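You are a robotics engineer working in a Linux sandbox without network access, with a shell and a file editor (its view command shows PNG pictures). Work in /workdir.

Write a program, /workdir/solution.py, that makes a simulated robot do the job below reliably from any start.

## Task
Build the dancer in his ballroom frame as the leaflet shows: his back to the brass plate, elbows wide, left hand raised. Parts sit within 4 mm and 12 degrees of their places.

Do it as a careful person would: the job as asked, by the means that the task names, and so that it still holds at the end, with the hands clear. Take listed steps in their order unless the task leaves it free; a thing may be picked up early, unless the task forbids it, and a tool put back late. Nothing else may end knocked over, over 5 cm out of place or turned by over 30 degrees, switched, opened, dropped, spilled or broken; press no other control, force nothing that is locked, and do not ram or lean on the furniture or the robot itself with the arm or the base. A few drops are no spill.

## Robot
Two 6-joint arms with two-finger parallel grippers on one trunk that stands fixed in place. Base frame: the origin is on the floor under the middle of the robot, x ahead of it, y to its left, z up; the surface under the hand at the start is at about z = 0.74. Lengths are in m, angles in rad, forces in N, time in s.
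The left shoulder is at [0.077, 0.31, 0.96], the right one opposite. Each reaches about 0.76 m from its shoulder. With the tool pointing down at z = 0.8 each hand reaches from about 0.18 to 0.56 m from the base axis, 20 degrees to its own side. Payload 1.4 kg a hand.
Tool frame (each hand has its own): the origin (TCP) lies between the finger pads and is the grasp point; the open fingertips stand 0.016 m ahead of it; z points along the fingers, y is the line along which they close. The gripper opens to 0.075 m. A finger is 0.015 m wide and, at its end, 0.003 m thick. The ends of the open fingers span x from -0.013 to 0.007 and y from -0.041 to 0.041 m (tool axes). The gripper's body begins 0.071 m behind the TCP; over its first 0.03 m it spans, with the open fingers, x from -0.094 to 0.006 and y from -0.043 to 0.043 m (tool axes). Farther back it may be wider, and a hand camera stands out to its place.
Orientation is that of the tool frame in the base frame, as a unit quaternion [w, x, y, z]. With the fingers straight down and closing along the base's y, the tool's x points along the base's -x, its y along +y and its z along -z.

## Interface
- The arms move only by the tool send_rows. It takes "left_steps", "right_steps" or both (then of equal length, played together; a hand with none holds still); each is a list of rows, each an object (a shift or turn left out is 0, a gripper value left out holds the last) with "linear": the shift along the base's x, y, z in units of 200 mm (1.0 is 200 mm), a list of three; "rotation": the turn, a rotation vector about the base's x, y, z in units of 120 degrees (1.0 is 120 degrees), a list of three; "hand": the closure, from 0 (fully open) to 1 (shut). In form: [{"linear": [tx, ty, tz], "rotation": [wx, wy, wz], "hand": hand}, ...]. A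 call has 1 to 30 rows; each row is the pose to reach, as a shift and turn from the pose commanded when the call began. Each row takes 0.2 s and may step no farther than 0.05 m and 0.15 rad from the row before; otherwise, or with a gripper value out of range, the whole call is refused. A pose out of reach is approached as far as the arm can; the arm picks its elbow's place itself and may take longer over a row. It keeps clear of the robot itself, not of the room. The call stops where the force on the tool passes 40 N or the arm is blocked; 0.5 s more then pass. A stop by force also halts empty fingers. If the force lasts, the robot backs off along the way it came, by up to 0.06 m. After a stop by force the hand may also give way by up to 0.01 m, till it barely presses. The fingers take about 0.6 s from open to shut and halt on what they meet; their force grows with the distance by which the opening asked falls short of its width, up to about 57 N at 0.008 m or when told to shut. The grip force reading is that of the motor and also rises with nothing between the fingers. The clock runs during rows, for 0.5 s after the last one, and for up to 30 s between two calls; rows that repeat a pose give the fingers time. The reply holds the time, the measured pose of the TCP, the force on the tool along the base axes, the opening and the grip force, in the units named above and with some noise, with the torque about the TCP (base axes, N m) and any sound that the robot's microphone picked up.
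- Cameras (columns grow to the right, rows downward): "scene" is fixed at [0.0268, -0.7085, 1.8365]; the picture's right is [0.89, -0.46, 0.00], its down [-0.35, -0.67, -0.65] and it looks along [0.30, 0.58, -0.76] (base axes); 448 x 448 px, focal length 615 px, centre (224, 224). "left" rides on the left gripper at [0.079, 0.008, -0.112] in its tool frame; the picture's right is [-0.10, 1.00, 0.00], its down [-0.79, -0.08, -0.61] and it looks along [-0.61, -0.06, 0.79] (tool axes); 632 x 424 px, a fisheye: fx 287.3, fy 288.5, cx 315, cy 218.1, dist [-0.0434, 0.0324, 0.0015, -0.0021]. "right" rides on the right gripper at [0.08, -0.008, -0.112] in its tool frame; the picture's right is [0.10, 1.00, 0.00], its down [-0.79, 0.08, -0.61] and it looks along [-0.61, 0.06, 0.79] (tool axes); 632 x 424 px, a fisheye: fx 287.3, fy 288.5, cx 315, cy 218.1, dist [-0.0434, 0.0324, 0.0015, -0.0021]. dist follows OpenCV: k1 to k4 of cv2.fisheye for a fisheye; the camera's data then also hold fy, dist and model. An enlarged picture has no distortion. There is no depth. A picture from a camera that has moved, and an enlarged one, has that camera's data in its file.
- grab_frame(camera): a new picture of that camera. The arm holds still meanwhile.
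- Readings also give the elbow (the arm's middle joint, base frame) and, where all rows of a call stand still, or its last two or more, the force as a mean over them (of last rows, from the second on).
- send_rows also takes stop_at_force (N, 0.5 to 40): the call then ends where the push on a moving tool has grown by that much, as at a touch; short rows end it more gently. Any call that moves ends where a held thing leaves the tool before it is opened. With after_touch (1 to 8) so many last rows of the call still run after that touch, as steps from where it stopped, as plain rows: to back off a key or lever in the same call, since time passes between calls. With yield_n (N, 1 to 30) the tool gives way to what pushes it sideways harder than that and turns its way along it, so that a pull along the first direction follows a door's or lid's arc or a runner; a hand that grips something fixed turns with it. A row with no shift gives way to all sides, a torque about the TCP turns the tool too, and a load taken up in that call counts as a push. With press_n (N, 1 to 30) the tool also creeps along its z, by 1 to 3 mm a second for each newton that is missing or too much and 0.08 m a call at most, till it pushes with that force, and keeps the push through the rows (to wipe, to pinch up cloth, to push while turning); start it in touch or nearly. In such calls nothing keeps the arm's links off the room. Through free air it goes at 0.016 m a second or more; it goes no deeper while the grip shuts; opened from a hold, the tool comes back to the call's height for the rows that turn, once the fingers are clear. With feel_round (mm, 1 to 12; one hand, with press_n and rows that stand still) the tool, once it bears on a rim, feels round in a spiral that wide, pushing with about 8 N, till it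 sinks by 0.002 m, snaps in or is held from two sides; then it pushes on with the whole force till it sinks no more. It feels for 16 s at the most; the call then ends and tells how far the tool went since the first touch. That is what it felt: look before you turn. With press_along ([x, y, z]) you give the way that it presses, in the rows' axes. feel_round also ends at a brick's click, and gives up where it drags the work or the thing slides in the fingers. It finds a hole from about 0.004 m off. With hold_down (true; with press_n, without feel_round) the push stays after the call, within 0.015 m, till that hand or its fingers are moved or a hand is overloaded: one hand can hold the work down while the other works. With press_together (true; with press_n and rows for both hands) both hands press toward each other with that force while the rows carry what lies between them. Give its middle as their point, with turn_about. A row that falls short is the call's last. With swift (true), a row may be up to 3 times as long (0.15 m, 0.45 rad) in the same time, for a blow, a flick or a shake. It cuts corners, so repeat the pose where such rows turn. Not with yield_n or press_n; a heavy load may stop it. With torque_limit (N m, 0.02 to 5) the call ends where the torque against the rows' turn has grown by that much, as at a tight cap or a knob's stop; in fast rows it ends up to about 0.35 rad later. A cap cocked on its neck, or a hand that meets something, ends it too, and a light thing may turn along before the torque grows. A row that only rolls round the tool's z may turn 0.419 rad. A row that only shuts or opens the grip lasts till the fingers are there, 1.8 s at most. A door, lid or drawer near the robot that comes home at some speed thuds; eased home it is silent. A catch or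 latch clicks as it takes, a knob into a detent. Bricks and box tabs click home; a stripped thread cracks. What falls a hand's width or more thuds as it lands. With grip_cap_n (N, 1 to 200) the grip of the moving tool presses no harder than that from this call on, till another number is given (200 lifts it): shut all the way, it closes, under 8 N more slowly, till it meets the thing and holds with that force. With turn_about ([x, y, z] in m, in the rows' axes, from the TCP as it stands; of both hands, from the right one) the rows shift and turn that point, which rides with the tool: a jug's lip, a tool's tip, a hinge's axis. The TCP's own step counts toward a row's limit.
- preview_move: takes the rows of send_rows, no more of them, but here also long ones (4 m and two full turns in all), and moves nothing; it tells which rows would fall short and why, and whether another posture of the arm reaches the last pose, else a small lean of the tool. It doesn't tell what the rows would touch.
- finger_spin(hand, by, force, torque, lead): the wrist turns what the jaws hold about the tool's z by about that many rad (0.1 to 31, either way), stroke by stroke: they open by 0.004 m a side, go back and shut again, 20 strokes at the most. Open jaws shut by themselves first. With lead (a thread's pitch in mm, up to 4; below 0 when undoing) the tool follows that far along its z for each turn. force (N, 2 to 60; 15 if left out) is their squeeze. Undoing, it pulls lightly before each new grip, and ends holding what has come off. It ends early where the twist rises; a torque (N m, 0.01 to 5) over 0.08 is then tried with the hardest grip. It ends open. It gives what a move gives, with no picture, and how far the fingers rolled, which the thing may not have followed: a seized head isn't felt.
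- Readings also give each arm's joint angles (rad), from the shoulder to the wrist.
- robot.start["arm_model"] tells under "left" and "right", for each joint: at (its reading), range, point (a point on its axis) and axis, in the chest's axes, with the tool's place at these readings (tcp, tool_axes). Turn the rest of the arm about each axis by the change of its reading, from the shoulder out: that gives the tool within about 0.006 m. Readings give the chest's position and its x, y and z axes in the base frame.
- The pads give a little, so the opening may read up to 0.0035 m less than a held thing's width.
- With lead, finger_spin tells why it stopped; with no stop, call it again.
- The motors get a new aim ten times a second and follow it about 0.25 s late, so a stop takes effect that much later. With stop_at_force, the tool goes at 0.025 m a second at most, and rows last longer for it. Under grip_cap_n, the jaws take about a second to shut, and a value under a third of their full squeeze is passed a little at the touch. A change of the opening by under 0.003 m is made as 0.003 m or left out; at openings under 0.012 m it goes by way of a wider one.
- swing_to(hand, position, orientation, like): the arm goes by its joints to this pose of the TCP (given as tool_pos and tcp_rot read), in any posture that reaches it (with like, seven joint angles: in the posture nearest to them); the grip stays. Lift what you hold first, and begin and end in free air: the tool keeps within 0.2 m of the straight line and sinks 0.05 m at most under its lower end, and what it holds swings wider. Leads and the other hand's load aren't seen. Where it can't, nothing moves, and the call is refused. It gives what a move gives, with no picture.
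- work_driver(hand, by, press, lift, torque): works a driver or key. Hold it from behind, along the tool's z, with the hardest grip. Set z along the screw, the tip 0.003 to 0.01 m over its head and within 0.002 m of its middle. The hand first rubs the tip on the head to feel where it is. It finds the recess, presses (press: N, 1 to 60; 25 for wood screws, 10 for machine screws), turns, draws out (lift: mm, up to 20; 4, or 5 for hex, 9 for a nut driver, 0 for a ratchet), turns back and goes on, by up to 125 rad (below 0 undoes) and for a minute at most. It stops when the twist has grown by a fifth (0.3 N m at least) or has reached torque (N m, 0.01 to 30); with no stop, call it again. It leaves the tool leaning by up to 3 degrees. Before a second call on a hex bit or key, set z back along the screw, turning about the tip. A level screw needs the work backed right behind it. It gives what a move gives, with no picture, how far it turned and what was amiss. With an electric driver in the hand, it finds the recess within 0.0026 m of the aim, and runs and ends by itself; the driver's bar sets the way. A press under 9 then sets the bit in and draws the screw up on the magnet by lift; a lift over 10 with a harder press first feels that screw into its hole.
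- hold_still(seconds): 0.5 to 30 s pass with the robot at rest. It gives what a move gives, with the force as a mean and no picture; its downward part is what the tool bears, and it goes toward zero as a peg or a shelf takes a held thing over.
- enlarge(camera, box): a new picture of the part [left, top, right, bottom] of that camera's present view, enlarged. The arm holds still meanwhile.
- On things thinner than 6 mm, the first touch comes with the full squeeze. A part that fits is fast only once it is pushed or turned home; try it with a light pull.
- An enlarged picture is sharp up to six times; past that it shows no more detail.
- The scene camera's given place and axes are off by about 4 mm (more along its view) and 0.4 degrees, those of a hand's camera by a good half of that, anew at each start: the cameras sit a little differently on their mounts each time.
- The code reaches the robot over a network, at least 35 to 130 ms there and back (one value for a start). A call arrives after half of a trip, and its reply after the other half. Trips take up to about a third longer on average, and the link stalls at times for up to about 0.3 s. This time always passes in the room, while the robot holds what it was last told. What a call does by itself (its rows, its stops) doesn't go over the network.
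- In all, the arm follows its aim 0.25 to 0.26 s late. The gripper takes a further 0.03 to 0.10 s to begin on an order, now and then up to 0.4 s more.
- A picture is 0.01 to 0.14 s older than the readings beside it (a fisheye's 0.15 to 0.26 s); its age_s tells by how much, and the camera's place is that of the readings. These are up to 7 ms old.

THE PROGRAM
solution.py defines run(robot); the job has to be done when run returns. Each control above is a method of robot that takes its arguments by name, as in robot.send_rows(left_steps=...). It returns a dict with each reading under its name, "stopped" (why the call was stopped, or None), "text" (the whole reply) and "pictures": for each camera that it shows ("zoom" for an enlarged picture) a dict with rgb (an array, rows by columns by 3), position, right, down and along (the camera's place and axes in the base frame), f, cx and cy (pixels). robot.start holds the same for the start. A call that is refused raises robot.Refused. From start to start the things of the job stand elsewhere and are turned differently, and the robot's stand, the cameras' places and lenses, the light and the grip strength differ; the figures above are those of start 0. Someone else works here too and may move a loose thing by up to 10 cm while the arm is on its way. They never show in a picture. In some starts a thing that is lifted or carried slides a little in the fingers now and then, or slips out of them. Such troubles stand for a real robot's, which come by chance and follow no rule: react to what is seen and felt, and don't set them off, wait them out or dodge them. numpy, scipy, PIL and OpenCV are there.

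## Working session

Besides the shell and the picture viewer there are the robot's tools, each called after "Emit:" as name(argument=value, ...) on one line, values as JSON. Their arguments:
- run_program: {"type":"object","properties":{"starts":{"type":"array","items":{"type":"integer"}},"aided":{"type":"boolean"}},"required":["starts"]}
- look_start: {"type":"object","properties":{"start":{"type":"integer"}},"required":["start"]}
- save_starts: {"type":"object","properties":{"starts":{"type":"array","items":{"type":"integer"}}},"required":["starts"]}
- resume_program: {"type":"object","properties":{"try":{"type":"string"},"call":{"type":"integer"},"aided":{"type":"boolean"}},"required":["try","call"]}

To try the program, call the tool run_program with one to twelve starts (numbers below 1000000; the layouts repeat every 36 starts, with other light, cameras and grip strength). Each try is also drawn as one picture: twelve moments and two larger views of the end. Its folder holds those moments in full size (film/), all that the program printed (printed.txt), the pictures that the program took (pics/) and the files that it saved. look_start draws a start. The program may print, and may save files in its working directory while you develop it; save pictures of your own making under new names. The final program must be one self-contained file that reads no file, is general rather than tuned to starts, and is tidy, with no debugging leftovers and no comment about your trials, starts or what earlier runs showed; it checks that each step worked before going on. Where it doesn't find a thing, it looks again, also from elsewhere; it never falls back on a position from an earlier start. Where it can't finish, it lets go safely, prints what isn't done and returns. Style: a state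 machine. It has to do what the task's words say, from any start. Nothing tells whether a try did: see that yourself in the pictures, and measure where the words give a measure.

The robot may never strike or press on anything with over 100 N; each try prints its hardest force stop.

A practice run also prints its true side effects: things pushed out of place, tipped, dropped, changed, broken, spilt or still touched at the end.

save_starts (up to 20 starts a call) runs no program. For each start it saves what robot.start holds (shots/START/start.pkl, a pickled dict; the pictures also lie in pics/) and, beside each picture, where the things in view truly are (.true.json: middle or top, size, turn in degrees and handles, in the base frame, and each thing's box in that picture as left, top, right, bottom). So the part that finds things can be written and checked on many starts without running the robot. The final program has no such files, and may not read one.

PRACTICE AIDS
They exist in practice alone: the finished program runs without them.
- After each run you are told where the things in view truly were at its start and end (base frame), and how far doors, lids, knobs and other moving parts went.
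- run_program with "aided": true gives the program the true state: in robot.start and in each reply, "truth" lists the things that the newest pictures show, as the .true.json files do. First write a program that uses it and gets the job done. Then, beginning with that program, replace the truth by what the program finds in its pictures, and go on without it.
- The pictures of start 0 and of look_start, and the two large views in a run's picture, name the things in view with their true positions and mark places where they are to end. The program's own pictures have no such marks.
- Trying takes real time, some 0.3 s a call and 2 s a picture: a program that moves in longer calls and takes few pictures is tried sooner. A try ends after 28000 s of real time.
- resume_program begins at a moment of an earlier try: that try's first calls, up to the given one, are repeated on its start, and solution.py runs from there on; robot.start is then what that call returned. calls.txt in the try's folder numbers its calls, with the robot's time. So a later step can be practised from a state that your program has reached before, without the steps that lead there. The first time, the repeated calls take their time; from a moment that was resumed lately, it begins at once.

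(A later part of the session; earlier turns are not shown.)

Emit:
run_program(starts=[4,7,9,10,2,12,14,1])

```text
start 4: the program ran to its end; ended at 1932 s after 1098 calls; force stops 0; side effects: none; picture: runs/030_start4/film.png
truly, at the start (base frame, m): figure plinth middle [0.487, 0.175, 0.822], turned -151.0 degrees; toy shoe middle [0.62, 0.455, 0.755], turned -124.0 degrees; toy shoe middle [0.351, 0.014, 0.755], turned 157.0 degrees; pelvis block middle [0.576, 0.362, 0.785], turned 105.0 degrees; chest block middle [0.59, -0.025, 0.795], turned -90.0 degrees; waist ring middle [0.405, 0.588, 0.745], turned 40.0 degrees; waist ring middle [0.347, -0.061, 0.753], turned -33.0 degrees; left scapula middle [0.506, 0.376, 0.775], turned -90.0 degrees; right scapula middle [0.53, 0.033, 0.753], turned -51.0 degrees; upper arm middle [0.427, 0.35, 0.757], turned -80.0 degrees; upper arm middle [0.416, 0.0, 0.757], turned -70.0 degrees; raised forearm middle [0.418, 0.459, 0.777], turned 9.0 degrees; level forearm middle [0.508, -0.071, 0.757], turned 12.0 degrees; raised hand middle [0.508, 0.442, 0.766], turned 17.0 degrees; level hand middle [0.314, -0.211, 0.751], turned 0.0 degrees; neck ring middle [0.46, 0.456, 0.753], turned -85.0 degrees
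truly, at the end (base frame, m): figure plinth middle [0.487, 0.175, 0.822], turned -151.0 degrees; toy shoe middle [0.62, 0.455, 0.755], turned -124.0 degrees; toy shoe middle [0.351, 0.014, 0.755], turned 157.0 degrees; pelvis block middle [0.483, 0.182, 0.925], turned 29.0 degrees; chest block middle [0.482, 0.184, 0.987], turned 28.0 degrees; waist ring middle [0.483, 0.182, 0.924], turned 29.0 degrees; waist ring middle [0.483, 0.182, 0.935], turned 29.0 degrees; left scapula middle [0.465, 0.165, 0.971], turned 26.0 degrees; right scapula middle [0.507, 0.187, 0.971], turned 28.0 degrees; upper arm middle [0.427, 0.163, 0.998], turned -167.0 degrees; upper arm middle [0.529, 0.217, 0.999], turned 43.0 degrees; raised forearm middle [0.393, 0.157, 1.027], turned -169.0 degrees; level forearm middle [0.534, 0.254, 0.995], turned 133.0 degrees; raised hand middle [0.384, 0.16, 1.065], turned -171.0 degrees; level hand middle [0.507, 0.283, 0.995], turned 133.0 degrees; neck ring middle [0.481, 0.185, 1.014], turned -62.0 degrees

start 7: the program ran to its end; ended at 1910 s after 1007 calls; force stops 1, the hardest at 40 N; side effects: fig forearm1 is still touched; picture: runs/030_start7/film.png
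truly, at the start (base frame, m): figure plinth middle [0.464, 0.082, 0.822], turned -81.0 degrees; toy shoe middle [0.323, 0.273, 0.755], turned -90.0 degrees; toy shoe middle [0.321, -0.105, 0.755], turned -90.0 degrees; pelvis block middle [0.538, 0.271, 0.785], turned 53.0 degrees; chest block middle [0.54, -0.125, 0.795], turned -90.0 degrees; waist ring middle [0.3, 0.423, 0.753], turned 26.0 degrees; waist ring middle [0.29, -0.315, 0.745], turned -178.0 degrees; left scapula middle [0.459, 0.282, 0.775], turned -90.0 degrees; right scapula middle [0.457, -0.118, 0.775], turned -90.0 degrees; upper arm middle [0.389, 0.213, 0.749], turned 164.0 degrees; upper arm middle [0.393, -0.068, 0.755], turned 51.0 degrees; raised forearm middle [0.428, 0.417, 0.777], turned 28.0 degrees; level forearm middle [0.522, -0.229, 0.757], turned -68.0 degrees; raised hand middle [0.517, 0.48, 0.758], turned 44.0 degrees; level hand middle [0.429, -0.24, 0.759], turned 94.0 degrees; neck ring middle [0.388, 0.455, 0.75], turned 104.0 degrees
truly, at the end (base frame, m): figure plinth middle [0.464, 0.082, 0.822], turned -81.0 degrees; toy shoe middle [0.323, 0.273, 0.755], turned -90.0 degrees; toy shoe middle [0.333, -0.156, 0.755], turned -104.0 degrees; pelvis block middle [0.456, 0.081, 0.925], turned -81.0 degrees; chest block middle [0.456, 0.081, 0.987], turned -81.0 degrees; waist ring middle [0.457, 0.081, 0.924], turned 100.0 degrees; waist ring middle [0.457, 0.081, 0.935], turned -81.0 degrees; left scapula middle [0.444, 0.103, 0.971], turned -80.0 degrees; right scapula middle [0.452, 0.057, 0.971], turned -80.0 degrees; upper arm middle [0.454, 0.139, 0.999], turned 84.0 degrees; upper arm middle [0.473, 0.026, 0.999], turned -66.0 degrees; raised forearm middle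 [0.457, 0.173, 1.027], turned 84.0 degrees; level forearm middle [0.354, -0.03, 0.773], turned -22.0 degrees; raised hand middle [0.517, 0.48, 0.758], turned 44.0 degrees; level hand middle [0.429, -0.24, 0.759], turned 94.0 degrees; neck ring middle [0.388, 0.455, 0.75], turned 104.0 degrees

start 9: the program ran to its end; ended at 2391 s after 1513 calls; force stops 0; side effects: none; picture: runs/030_start9/film.png
truly, at the start (base frame, m): figure plinth middle [0.401, 0.078, 0.822], turned 153.0 degrees; toy shoe middle [0.334, 0.284, 0.755], turned 127.0 degrees; toy shoe middle [0.279, -0.08, 0.752], turned -172.0 degrees; pelvis block middle [0.552, 0.262, 0.785], turned -103.0 degrees; chest block middle [0.556, -0.106, 0.795], turned 21.0 degrees; waist ring middle [0.376, 0.45, 0.752], turned 16.0 degrees; waist ring middle [0.289, -0.186, 0.753], turned -167.0 degrees; left scapula middle [0.313, 0.22, 0.746], turned 68.0 degrees; right scapula middle [0.457, -0.118, 0.775], turned -90.0 degrees; upper arm middle [0.426, 0.269, 0.757], turned -63.0 degrees; upper arm middle [0.388, -0.127, 0.757], turned -90.0 degrees; raised forearm middle [0.434, 0.384, 0.777], turned -77.0 degrees; level forearm middle [0.347, -0.274, 0.757], turned -35.0 degrees; raised hand middle [0.5, 0.383, 0.766], turned 75.0 degrees; level hand middle [0.254, -0.274, 0.751], turned 29.0 degrees; neck ring middle [0.464, 0.435, 0.753], turned 23.0 degrees
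truly, at the end (base frame, m): figure plinth middle [0.401, 0.078, 0.822], turned 153.0 degrees; toy shoe middle [0.334, 0.284, 0.755], turned 127.0 degrees; pelvis block middle [0.404, 0.084, 0.925], turned 153.0 degrees; chest block middle [0.403, 0.083, 0.987], turned 153.0 degrees; waist ring middle [0.404, 0.084, 0.924], turned -27.0 degrees; waist ring middle [0.404, 0.084, 0.935], turned 153.0 degrees; left scapula middle [0.428, 0.08, 0.971], turned 153.0 degrees; right scapula middle [0.386, 0.101, 0.971], turned 153.0 degrees; upper arm middle [0.451, 0.05, 0.998], turned -42.0 degrees; upper arm middle [0.349, 0.102, 0.999], turned 168.0 degrees; raised forearm middle [0.476, 0.025, 1.027], turned -42.0 degrees; level forearm middle [0.315, 0.085, 0.996], turned -102.0 degrees; raised hand middle [0.489, 0.018, 1.071], turned -43.0 degrees; level hand middle [0.254, -0.274, 0.751], turned 29.0 degrees; neck ring middle [0.464, 0.435, 0.753], turned 23.0 degrees; toy head middle [0.602, -0.189, 0.761], turned 143.0 degrees

start 10: the program ran to its end; ended at 1824 s after 1038 calls; force stops 0; side effects: none; picture: runs/030_start10/film.png
truly, at the start (base frame, m): figure plinth middle [0.338, 0.073, 0.822], turned 48.0 degrees; toy shoe middle [0.226, 0.316, 0.753], turned -100.0 degrees; toy shoe middle [0.276, -0.087, 0.755], turned -173.0 degrees; pelvis block middle [0.54, 0.299, 0.782], turned 36.0 degrees; chest block middle [0.497, -0.115, 0.795], turned 110.0 degrees; waist ring middle [0.268, 0.389, 0.753], turned -53.0 degrees; waist ring middle [0.307, -0.221, 0.753], turned 32.0 degrees; left scapula middle [0.443, 0.191, 0.746], turned -169.0 degrees; right scapula middle [0.407, -0.118, 0.775], turned -90.0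 degrees; upper arm middle [0.311, 0.271, 0.757], turned 93.0 degrees; upper arm middle [0.344, -0.108, 0.757], turned -105.0 degrees; raised forearm middle [0.355, 0.494, 0.769], turned 167.0 degrees; level forearm middle [0.396, -0.269, 0.757], turned -173.0 degrees; raised hand middle [0.457, 0.451, 0.758], turned -51.0 degrees; level hand middle [0.223, -0.267, 0.752], turned 144.0 degrees; neck ring middle [0.403, 0.477, 0.745], turned -21.0 degrees
truly, at the end (base frame, m): figure plinth middle [0.338, 0.073, 0.822], turned 48.0 degrees; toy shoe middle [0.226, 0.316, 0.753], turned -100.0 degrees; toy shoe middle [0.276, -0.087, 0.755], turned -173.0 degrees; pelvis block middle [0.343, 0.068, 0.925], turned 48.0 degrees; chest block middle [0.342, 0.07, 0.987], turned 47.0 degrees; waist ring middle [0.343, 0.069, 0.935], turned -132.0 degrees; waist ring middle [0.344, 0.068, 0.924], turned 48.0 degrees; left scapula middle [0.332, 0.046, 0.971], turned 46.0 degrees; right scapula middle [0.365, 0.081, 0.971], turned 47.0 degrees; upper arm middle [0.376, 0.117, 0.999], turned 62.0 degrees; upper arm middle [0.297, 0.033, 0.998], turned -148.0 degrees; raised forearm middle [0.267, 0.016, 1.027], turned -149.0 degrees; level forearm middle [0.369, 0.153, 0.995], turned 152.0 degrees; raised hand middle [0.256, 0.015, 1.065], turned -150.0 degrees; level hand middle [0.334, 0.172, 0.995], turned 152.0 degrees; neck ring middle [0.341, 0.07, 1.014], turned -134.0 degrees

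start 2: the program ran to its end; ended at 983 s after 593 calls; force stops 0; side effects: fig chest is still touched; fig scapula1 is still touched; picture: runs/030_start2/film.png
truly, at the start (base frame, m): figure plinth middle [0.409, 0.163, 0.822], turned -91.0 degrees; toy shoe middle [0.278, 0.34, 0.752], turned -20.0 degrees; toy shoe middle [0.322, 0.012, 0.755], turned 178.0 degrees; pelvis block middle [0.53, 0.365, 0.785], turned 162.0 degrees; chest block middle [0.558, -0.025, 0.795], turned 99.0 degrees; waist ring middle [0.32, 0.44, 0.753], turned -90.0 degrees; waist ring middle [0.269, -0.147, 0.75], turned -48.0 degrees; left scapula middle [0.423, 0.383, 0.754], turned -93.0 degrees; right scapula middle [0.504, 0.037, 0.759], turned 65.0 degrees; upper arm middle [0.428, 0.314, 0.749], turned -167.0 degrees; upper arm middle [0.388, -0.027, 0.757], turned -90.0 degrees; raised forearm middle [0.397, 0.574, 0.769], turned 14.0 degrees; level forearm middle [0.474, -0.213, 0.749], turned -107.0 degrees; raised hand middle [0.505, 0.43, 0.766], turned 167.0 degrees; level hand middle [0.373, -0.209, 0.751], turned -99.0 degrees; neck ring middle [0.344, 0.593, 0.745], turned -69.0 degrees
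truly, at the end (base frame, m): figure plinth middle [0.409, 0.163, 0.822], turned -91.0 degrees; toy shoe middle [0.278, 0.34, 0.752], turned -20.0 degrees; toy shoe middle [0.322, 0.012, 0.755], turned 178.0 degrees; pelvis block middle [0.403, 0.163, 0.925], turned 89.0 degrees; chest block middle [0.405, 0.162, 0.987], turned 94.0 degrees; waist ring middle [0.403, 0.163, 0.924], turned -89.0 degrees; waist ring middle [0.403, 0.162, 0.935], turned 91.0 degrees; left scapula middle [0.414, 0.14, 0.971], turned 94.0 degrees; right scapula middle [0.411, 0.186, 0.975], turned 90.0 degrees; upper arm middle [0.428, 0.314, 0.749], turned -167.0 degrees; upper arm middle [0.388, -0.027, 0.757], turned -90.0 degrees; raised forearm middle [0.397, 0.574, 0.769], turned 14.0 degrees; level forearm middle [0.474, -0.213, 0.749], turned -107.0 degrees; raised hand middle [0.505, 0.431, 0.766], turned 167.0 degrees; level hand middle [0.373, -0.209, 0.751], turned -99.0 degrees; neck ring middle [0.344, 0.593, 0.745], turned -69.0 degrees

start 12: the program ran to its end; ended at 1357 s after 926 calls; force stops 0; side effects: fig waist1 is still touched; picture: runs/030_start12/film.png
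truly, at the start (base frame, m): figure plinth middle [0.415, 0.2, 0.822], turned 119.0 degrees; toy shoe middle [0.581, 0.521, 0.752], turned -179.0 degrees; toy shoe middle [0.298, -0.032, 0.755], turned -47.0 degrees; pelvis block middle [0.563, 0.364, 0.785], turned 7.0 degrees; chest block middle [0.535, -0.025, 0.795], turned -90.0 degrees; waist ring middle [0.385, 0.471, 0.753], turned 38.0 degrees; waist ring middle [0.325, -0.214, 0.745], turned -135.0 degrees; left scapula middle [0.457, 0.378, 0.775], turned -90.0 degrees; right scapula middle [0.433, -0.004, 0.766], turned -144.0 degrees; upper arm middle [0.388, 0.392, 0.757], turned 90.0 degrees; upper arm middle [0.383, -0.027, 0.757], turned -90.0 degrees; raised forearm middle [0.465, 0.589, 0.769], turned 48.0 degrees; level forearm middle [0.599, -0.151, 0.75], turned 117.0 degrees; raised hand middle [0.376, 0.543, 0.766], turned -54.0 degrees; level hand middle [0.302, -0.099, 0.759], turned 165.0 degrees; neck ring middle [0.465, 0.539, 0.753], turned 64.0 degrees
truly, at the end (base frame, m): figure plinth middle [0.415, 0.2, 0.822], turned 119.0 degrees; toy shoe middle [0.581, 0.521, 0.752], turned -179.0 degrees; toy shoe middle [0.298, -0.032, 0.755], turned -47.0 degrees; pelvis block middle [0.421, 0.204, 0.925], turned -61.0 degrees; chest block middle [0.535, -0.025, 0.795], turned -90.0 degrees; waist ring middle [0.381, 0.203, 0.763], turned -64.0 degrees; waist ring middle [0.368, -0.098, 0.86], turned 149.0 degrees; left scapula middle [0.457, 0.378, 0.775], turned -90.0 degrees; right scapula middle [0.433, -0.004, 0.766], turned -144.0 degrees; upper arm middle [0.388, 0.392, 0.757], turned 90.0 degrees; upper arm middle [0.383, -0.027, 0.757], turned -90.0 degrees; raised forearm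 middle [0.465, 0.589, 0.769], turned 48.0 degrees; level forearm middle [0.599, -0.151, 0.75], turned 117.0 degrees; raised hand middle [0.376, 0.543, 0.766], turned -54.0 degrees; level hand middle [0.302, -0.099, 0.759], turned 165.0 degrees; neck ring middle [0.465, 0.539, 0.753], turned 64.0 degrees

start 14: the program ran to its end; ended at 1312 s after 767 calls; force stops 0; side effects: fig scapula1 is still touched; picture: runs/030_start14/film.png
truly, at the start (base frame, m): figure plinth middle [0.471, 0.132, 0.822], turned 2.0 degrees; toy shoe middle [0.371, 0.32, 0.755], turned -90.0 degrees; toy shoe middle [0.384, -0.017, 0.753], turned 166.0 degrees; pelvis block middle [0.606, 0.301, 0.785], turned -128.0 degrees; chest block middle [0.59, -0.075, 0.795], turned -90.0 degrees; waist ring middle [0.384, 0.385, 0.753], turned 142.0 degrees; waist ring middle [0.431, -0.27, 0.745], turned 160.0 degrees; left scapula middle [0.458, 0.337, 0.754], turned 143.0 degrees; right scapula middle [0.536, -0.004, 0.758], turned 124.0 degrees; upper arm middle [0.412, 0.241, 0.749], turned 159.0 degrees; upper arm middle [0.43, -0.086, 0.757], turned 160.0 degrees; raised forearm middle [0.449, 0.542, 0.769], turned -13.0 degrees; level forearm middle [0.544, -0.194, 0.757], turned -99.0 degrees; raised hand middle [0.472, 0.421, 0.766], turned -97.0 degrees; level hand middle [0.5, -0.26, 0.751], turned -32.0 degrees; neck ring middle [0.554, 0.529, 0.745], turned -133.0 degrees
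truly, at the end (base frame, m): figure plinth middle [0.471, 0.132, 0.822], turned 2.0 degrees; toy shoe middle [0.371, 0.32, 0.755], turned -90.0 degrees; toy shoe middle [0.384, -0.017, 0.753], turned 166.0 degrees; pelvis block middle [0.471, 0.124, 0.925], turned -178.0 degrees; chest block middle [0.471, 0.124, 0.987], turned 4.0 degrees; waist ring middle [0.471, 0.124, 0.924], turned -177.0 degrees; waist ring middle [0.471, 0.124, 0.935], turned 2.0 degrees; right scapula middle [0.45, 0.009, 0.782], turned 53.0 degrees; upper arm middle [0.412, 0.241, 0.749], turned 159.0 degrees; upper arm middle [0.43, -0.087, 0.757], turned 160.0 degrees; raised forearm middle [0.449, 0.542, 0.769], turned -13.0 degrees; level forearm middle [0.544, -0.194, 0.757], turned -98.0 degrees; raised hand middle [0.472, 0.421, 0.766], turned -97.0 degrees; level hand middle [0.5, -0.26, 0.751], turned -32.0 degrees; toy head middle [0.648, -0.114, 0.761], turned -122.0 degrees; shin piece middle [0.593, 0.559, 0.769], turned 165.0 degrees

start 1: the program ran to its end; ended at 1482 s after 849 calls; force stops 0; side effects: fig hand0 is still touched; picture: runs/030_start1/film.png
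truly, at the start (base frame, m): figure plinth middle [0.325, 0.101, 0.822], turned -121.0 degrees; toy shoe middle [0.221, 0.32, 0.755], turned -90.0 degrees; toy shoe middle [0.208, -0.049, 0.755], turned -91.0 degrees; pelvis block middle [0.422, 0.29, 0.785], turned 79.0 degrees; chest block middle [0.528, -0.086, 0.764], turned -107.0 degrees; waist ring middle [0.214, 0.399, 0.753], turned 127.0 degrees; waist ring middle [0.205, -0.118, 0.753], turned -91.0 degrees; left scapula middle [0.296, 0.364, 0.754], turned -44.0 degrees; right scapula middle [0.343, -0.064, 0.775], turned -91.0 degrees; upper arm middle [0.328, 0.264, 0.749], turned 176.0 degrees; upper arm middle [0.274, -0.072, 0.757], turned -91.0 degrees; raised forearm middle [0.32, 0.532, 0.769], turned 171.0 degrees; level forearm middle [0.241, -0.269, 0.749], turned 104.0 degrees; raised hand middle [0.422, 0.363, 0.766], turned -17.0 degrees; level hand middle [0.369, -0.231, 0.758], turned 74.0 degrees; neck ring middle [0.287, 0.488, 0.753], turned -32.0 degrees
truly, at the end (base frame, m): figure plinth middle [0.325, 0.101, 0.822], turned -121.0 degrees; toy shoe middle [0.221, 0.32, 0.755], turned -90.0 degrees; toy shoe middle [0.208, -0.048, 0.755], turned -91.0 degrees; pelvis block middle [0.318, 0.105, 0.925], turned -121.0 degrees; chest block middle [0.318, 0.105, 0.987], turned -121.0 degrees; waist ring middle [0.318, 0.105, 0.924], turned -121.0 degrees; waist ring middle [0.318, 0.105, 0.935], turned 59.0 degrees; left scapula middle [0.324, 0.129, 0.971], turned -121.0 degrees; right scapula middle [0.299, 0.089, 0.971], turned -121.0 degrees; upper arm middle [0.354, 0.15, 0.999], turned 44.0 degrees; upper arm middle [0.295, 0.052, 0.999], turned -106.0 degrees; raised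 forearm middle [0.379, 0.174, 1.027], turned 44.0 degrees; level forearm middle [0.309, 0.018, 0.997], turned -16.0 degrees; raised hand middle [0.421, 0.362, 0.792], turned -1.0 degrees; level hand middle [0.369, -0.231, 0.758], turned 74.0 degrees; neck ring middle [0.287, 0.488, 0.753], turned -32.0 degrees
```

```bash
cd /workdir/dev; python sm.py 030 | sed 's/  */ /g; s/put_down@/pd/g; s/offer@/of/g; s/recover@/REC/g' | cut -c1-330
```

```text
== 030_start1
 pelvis @ 143/ 462s Ls0 >C0r2 f5 OK(dz0.0 z149.5 yaw-0)
 lower waist ring @ 200/ 674s Ls4 >C2r13 OK(dz0.1 z179.7 yaw0)
 upper waist ring @ 256/ 844s La6 of280 Rs3 >C1r17 OK(dz-0.3 z190.1 yaw-0)
 chest @ 335/1057s Rt6 pd357 Ls0 Ls0 >C0r2 OK(dz-0.4 z200.4 yaw1)
 left scapula @ 449/1474s Lt8 pd469 Rs2 >C1r15 f1 OK(dz0.2 z242.7 yaw0)
 right scapula @ 540/1825s Rs1 >C1r8 OK(dz0.2 z242.6 yaw-1)
 left upper arm @ 594/2005s Ls1 >C0r2 OK(dz0.0 z250.8 yaw-0)
 right upper arm @ 645/2148s Rs1 >C0r2 OK(dz0.4 z250.9 yaw-0)
 raised forearm @ 705/2309s Ls0 >C0r2 OK(dz-0.2 z258.8 yaw0)
 level forearm @ 755/2445s Rs1 >C0r2 OK(dz-0.2 z259.2 yaw-0)
 raised hand @ 805/2583s Ls4 «no way is known to bring the part to its peg» REC825 «no way is known to bring the part to its peg» REC831 «no way is known to bring the part to its peg» REC837 set_aside@841 «no way is known to bring the part to its peg» REC843 «no way is known to bring the part to its peg» REC849 END real=2746 cpu
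== 030_start10
 pelvis @ 155/ 473s Ls0 >C0r2 OK(dz-1.7 z147.8 yaw-0)
 lower waist ring @ 208/ 660s Ls2 >C1r13 OK(dz-0.2 z177.9 yaw-0)
 upper waist ring @ 260/ 792s Ls2 >C1r9 OK(dz-0.1 z189.4 yaw0)
 chest @ 312/ 939s Rs0 >C0r2 OK(dz-0.2 z200.1 yaw0)
 left scapula @ 370/1071s La6 of391 Rs3 >C1r8 OK(dz1.7 z243.7 yaw1)
 right scapula @ 444/1349s Rt7 pd464 Rs2 >C1r15 OK(dz0.4 z242.6 yaw-1)
 left upper arm @ 530/1686s Rs1 >C0r2 OK(dz0.8 z250.9 yaw0)
 right upper arm @ 582/1878s Ls2 >C1r2 OK(dz0.1 z250.4 yaw0)
 raised forearm @ 632/2023s Ls1 >C2r2 OK(dz-0.3 z259.0 yaw-0)
 level forearm @ 687/2206s Ra5 of708 Ls2 >C0r2 OK(dz0.4 z258.9 yaw1)
 raised hand @ 761/2417s Ls1 >C0r2 «the part or its peg is not where it should be» f2 REC807 >C0r2 f2 OK(dz-0.7 z307.5 yaw1)
 level hand @ 849/2691s Ra7 of868 Ls3 >C0r2 OK(dz-2.2 z253.8 yaw1)
 neck ring @ 921/2933s Ls2 >C1r9 OK(dz-0.1 z268.2 yaw-0)
 head @ 975/3095s Rs0 >C0r2 OK(dz-1.4 z278.0 yaw1)review@1027 finish@1036 «The dancer is built.» END real=3317 cpu=188 mem=373
== 030_start12
 pelvis @ 139/ 521s seek@139 Ls0 «the part is not where it was» REC313 seek@315 Ls0 >C0r2 OK(dz-1.1 z148.4 yaw-0)
 lower waist ring @ 417/1092s Ls2 Ls3 >C1r13 «the hole does not find the peg» f62 REC546 >C3r13 {586 heard: thud} «the part does not sit on its seat» REC607 seek@609 Ls3 {824 send_rows None ["left hand out of reach, approached as far as t} {833 send_rows None ["left hand out of reach, approached as far as t} «None» REC833 Ls3 «t
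== 030_start14
 pelvis @ 148/ 490s Ls0 >C0r2 f1 OK(dz-0.9 z148.6 yaw-0)
 lower waist ring @ 210/ 705s Ls2 >C1r13 f1 OK(dz-0.1 z178.6 yaw1)
 upper waist ring @ 262/ 862s Ra6 «the part is not where it was» REC273 seek@275 Ra6 of349 Ls2 >C0r9 OK(dz-0.3 z189.3 yaw1)
 chest @ 404/1237s Rs2 >C0r2 OK(dz-0.4 z199.8 yaw0)
 left scapula @ 463/1504s La6 of483 Rs3 >C1r8 OK(dz-0.2 z241.9 yaw0)
 right scapula @ 546/1842s Rt18 pd566 Lt18 pd604 Lt18 pd637 Lt18 pd671 Lt18 pd704 Lt18 pd737 Lt18 END real=2465 cpu=159 mem=353
== 030_start2
 pelvis @ 151/ 516s Ls0 >C0r2 OK(dz-1.0 z148.5 yaw-0)
 lower waist ring @ 202/ 695s Ls2 >C1r13 OK(dz0.1 z179.4 yaw-1)
 upper waist ring @ 254/ 847s Ls2 >C0r9 OK(dz-0.1 z190.0 yaw-0)
 chest @ 308/ 993s Ls0 >C0r2 OK(dz-0.6 z200.1 yaw-0)
 left scapula @ 365/1114s La6 of388 Rs3 >C1r8 OK(dz-0.0 z242.1 yaw0)
 right scapula @ 449/1478s La8 of470 Rs5 >C2r15 f1 press@541 press@571 END real=2016 cpu=123 mem=416
== 030_start4
 pelvis @ 153/ 471s Ls0 >C0r2 f3 OK(dz-1.2 z148.3 yaw-0)
 lower waist ring @ 209/ 657s Ls1 >C1r13 OK(dz-0.2 z178.2 yaw0)
 upper waist ring @ 262/ 808s Ls2 >C0r9 OK(dz-0.3 z189.0 yaw-1)
 chest @ 312/ 930s La4 of335 Rs2 >C0r2 OK(dz-0.3 z199.7 yaw1)
 left scapula @ 399/1189s Ls2 >C1r15 OK(dz0.1 z242.1 yaw-0)
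 right scapula @ 455/1438s Lt7 pd476 Ls2 >C1r15 OK(dz-0.2 z241.8 yaw-1)
 left upper arm @ 535/1728s Ls1 >C0r2 OK(dz0.2 z250.3 yaw0)
 right upper arm @ 587/1933s Lt6 pd608 Ls1 >C1r7 OK(dz-0.0 z250.2 yaw0)
 raised forearm @ 670/2181s Ls0 >C0r2 OK(dz-0.2 z259.0 yaw-0)
 level forearm @ 721/2328s Ra5 of745 Ls2 >C0r2 OK(dz-0.1 z258.3 yaw0)
 raised hand @ 802/2566s Ls3 >C1r2 f1 OK(dz-0.3 z308.1 yaw1)
 level hand @ 856/2744s Rt5 pd877 Ls1 >C0r2 OK(dz-2.3 z254.8 yaw1)
 neck ring @ 944/2997s Ls3 >C1r2 OK(dz-0.4 z268.1 yaw0)
 head @1002/3173s Rt4 pd1022 Ls0 >C0r2 f1 OK(dz-1.2 z278.5 yaw-0)review@1087 finish@1096 «The dancer is built.» END real=3507 cpu=204 mem=392
== 030_start7
 pelvis @ 144/ 481s Ls0 >C0r2 f2 OK(dz-0.7 z148.8 yaw0)
 lower waist ring @ 200/ 724s Ls2 >C1r13 OK(dz-0.1 z178.7 yaw1)
 upper waist ring @ 251/ 875s Ra6 of272 Ls3 >C0r9 OK(dz-0.2 z189.5 yaw-0)
 chest @ 330/1085s Rs0 >C0r2 OK(dz-0.5 z200.0 yaw0)
 left scapula @ 397/1347s Ls2 >C2r8 OK(dz0.1 z242.8 yaw-0)
 right scapula @ 450/1568s Rs3 >C1r8 OK(dz0.1 z243.2 yaw0)
 left upper arm @ 505/1812s Ls1 {521 send_rows stopped in row 7 (left hand): the force on the tool p} «the force on the tool passed its limit at 40 N (the readings are from » REC521 Ls1 «the part is not to be seen in the fingers» REC544 «the part is not to be seen in the fingers» REC551 set_aside@555 pd555 Ls1 Ls1 «the part is n
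 right upper arm @ 640/2249s Ls2 >C0r7 f7 OK(dz0.2 z250.9 yaw0)
 raised forearm @ 702/2451s Ls0 >C0r2 «the part or its peg is not where it should be» f2 REC750 >C0r2 OK(dz-0.4 z259.1 yaw-0)
 level forearm @ 794/2761s Ra7 of825 Ls4 Ra8 Ls5 Ra8 of936 Lt8 pd965 Rs2 END real=3547 cpu=187 mem=341
== 030_start9
 pelvis @ 150/ 494s Ls0 >C0r2 f1 OK(dz-0.4 z149.1 yaw-0)
 lower waist ring @ 205/ 718s Ls2 >C1r13 f6 OK(dz-0.2 z179.2 yaw1)
 upper waist ring @ 266/ 897s Rs3 >C0r9 f2 OK(dz-0.4 z190.0 yaw0)
 chest @ 328/1049s Ra4 of351 Ls2 >C0r2 OK(dz-0.4 z200.5 yaw-0)
 left scapula @ 416/1379s Ls1 >C0r8 OK(dz0.3 z243.0 yaw0)
 right scapula @ 468/1579s Ra8 of490 Ls5 >C2r15 OK(dz1.3 z243.9 yaw-1)
 left upper arm @ 548/1917s Ls1 >C0r2 OK(dz0.1 z250.6 yaw1)
 right upper arm @ 602/2097s Rs4 pd624 Ls1 >C0r2 OK(dz0.5 z251.1 yaw-0)
 raised forearm @ 697/2398s Ls0 >C0r2 OK(dz-0.3 z258.1 yaw-0)
 level forearm @ 759/2590s Rt5 pd781 Rs1 >C0r2 OK(dz0.5 z259.9 yaw-0)
 raised hand @ 843/2858s Lt7 pd867 Rs3 >C2r2 f5 pp«the part does not sit on its seat» REC962 seek@964 seek@1174 seek@1342 finish@1512 «raised hand, level hand, neck ring, head» END real=4603 cpu=403 mem=463
```

```bash
cd /workdir; wc -l dev/[a-l]_*.py
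```

```text
   165 dev/a_geom.py
   241 dev/b_shape.py
   312 dev/c_vision.py
   130 dev/d_parts.py
   162 dev/e_belief.py
    98 dev/f_space.py
   155 dev/g_arm.py
   287 dev/h_room.py
   216 dev/i_match.py
   345 dev/j_find.py
   331 dev/k_plan.py
   468 dev/l_job.py
  2910 total
```

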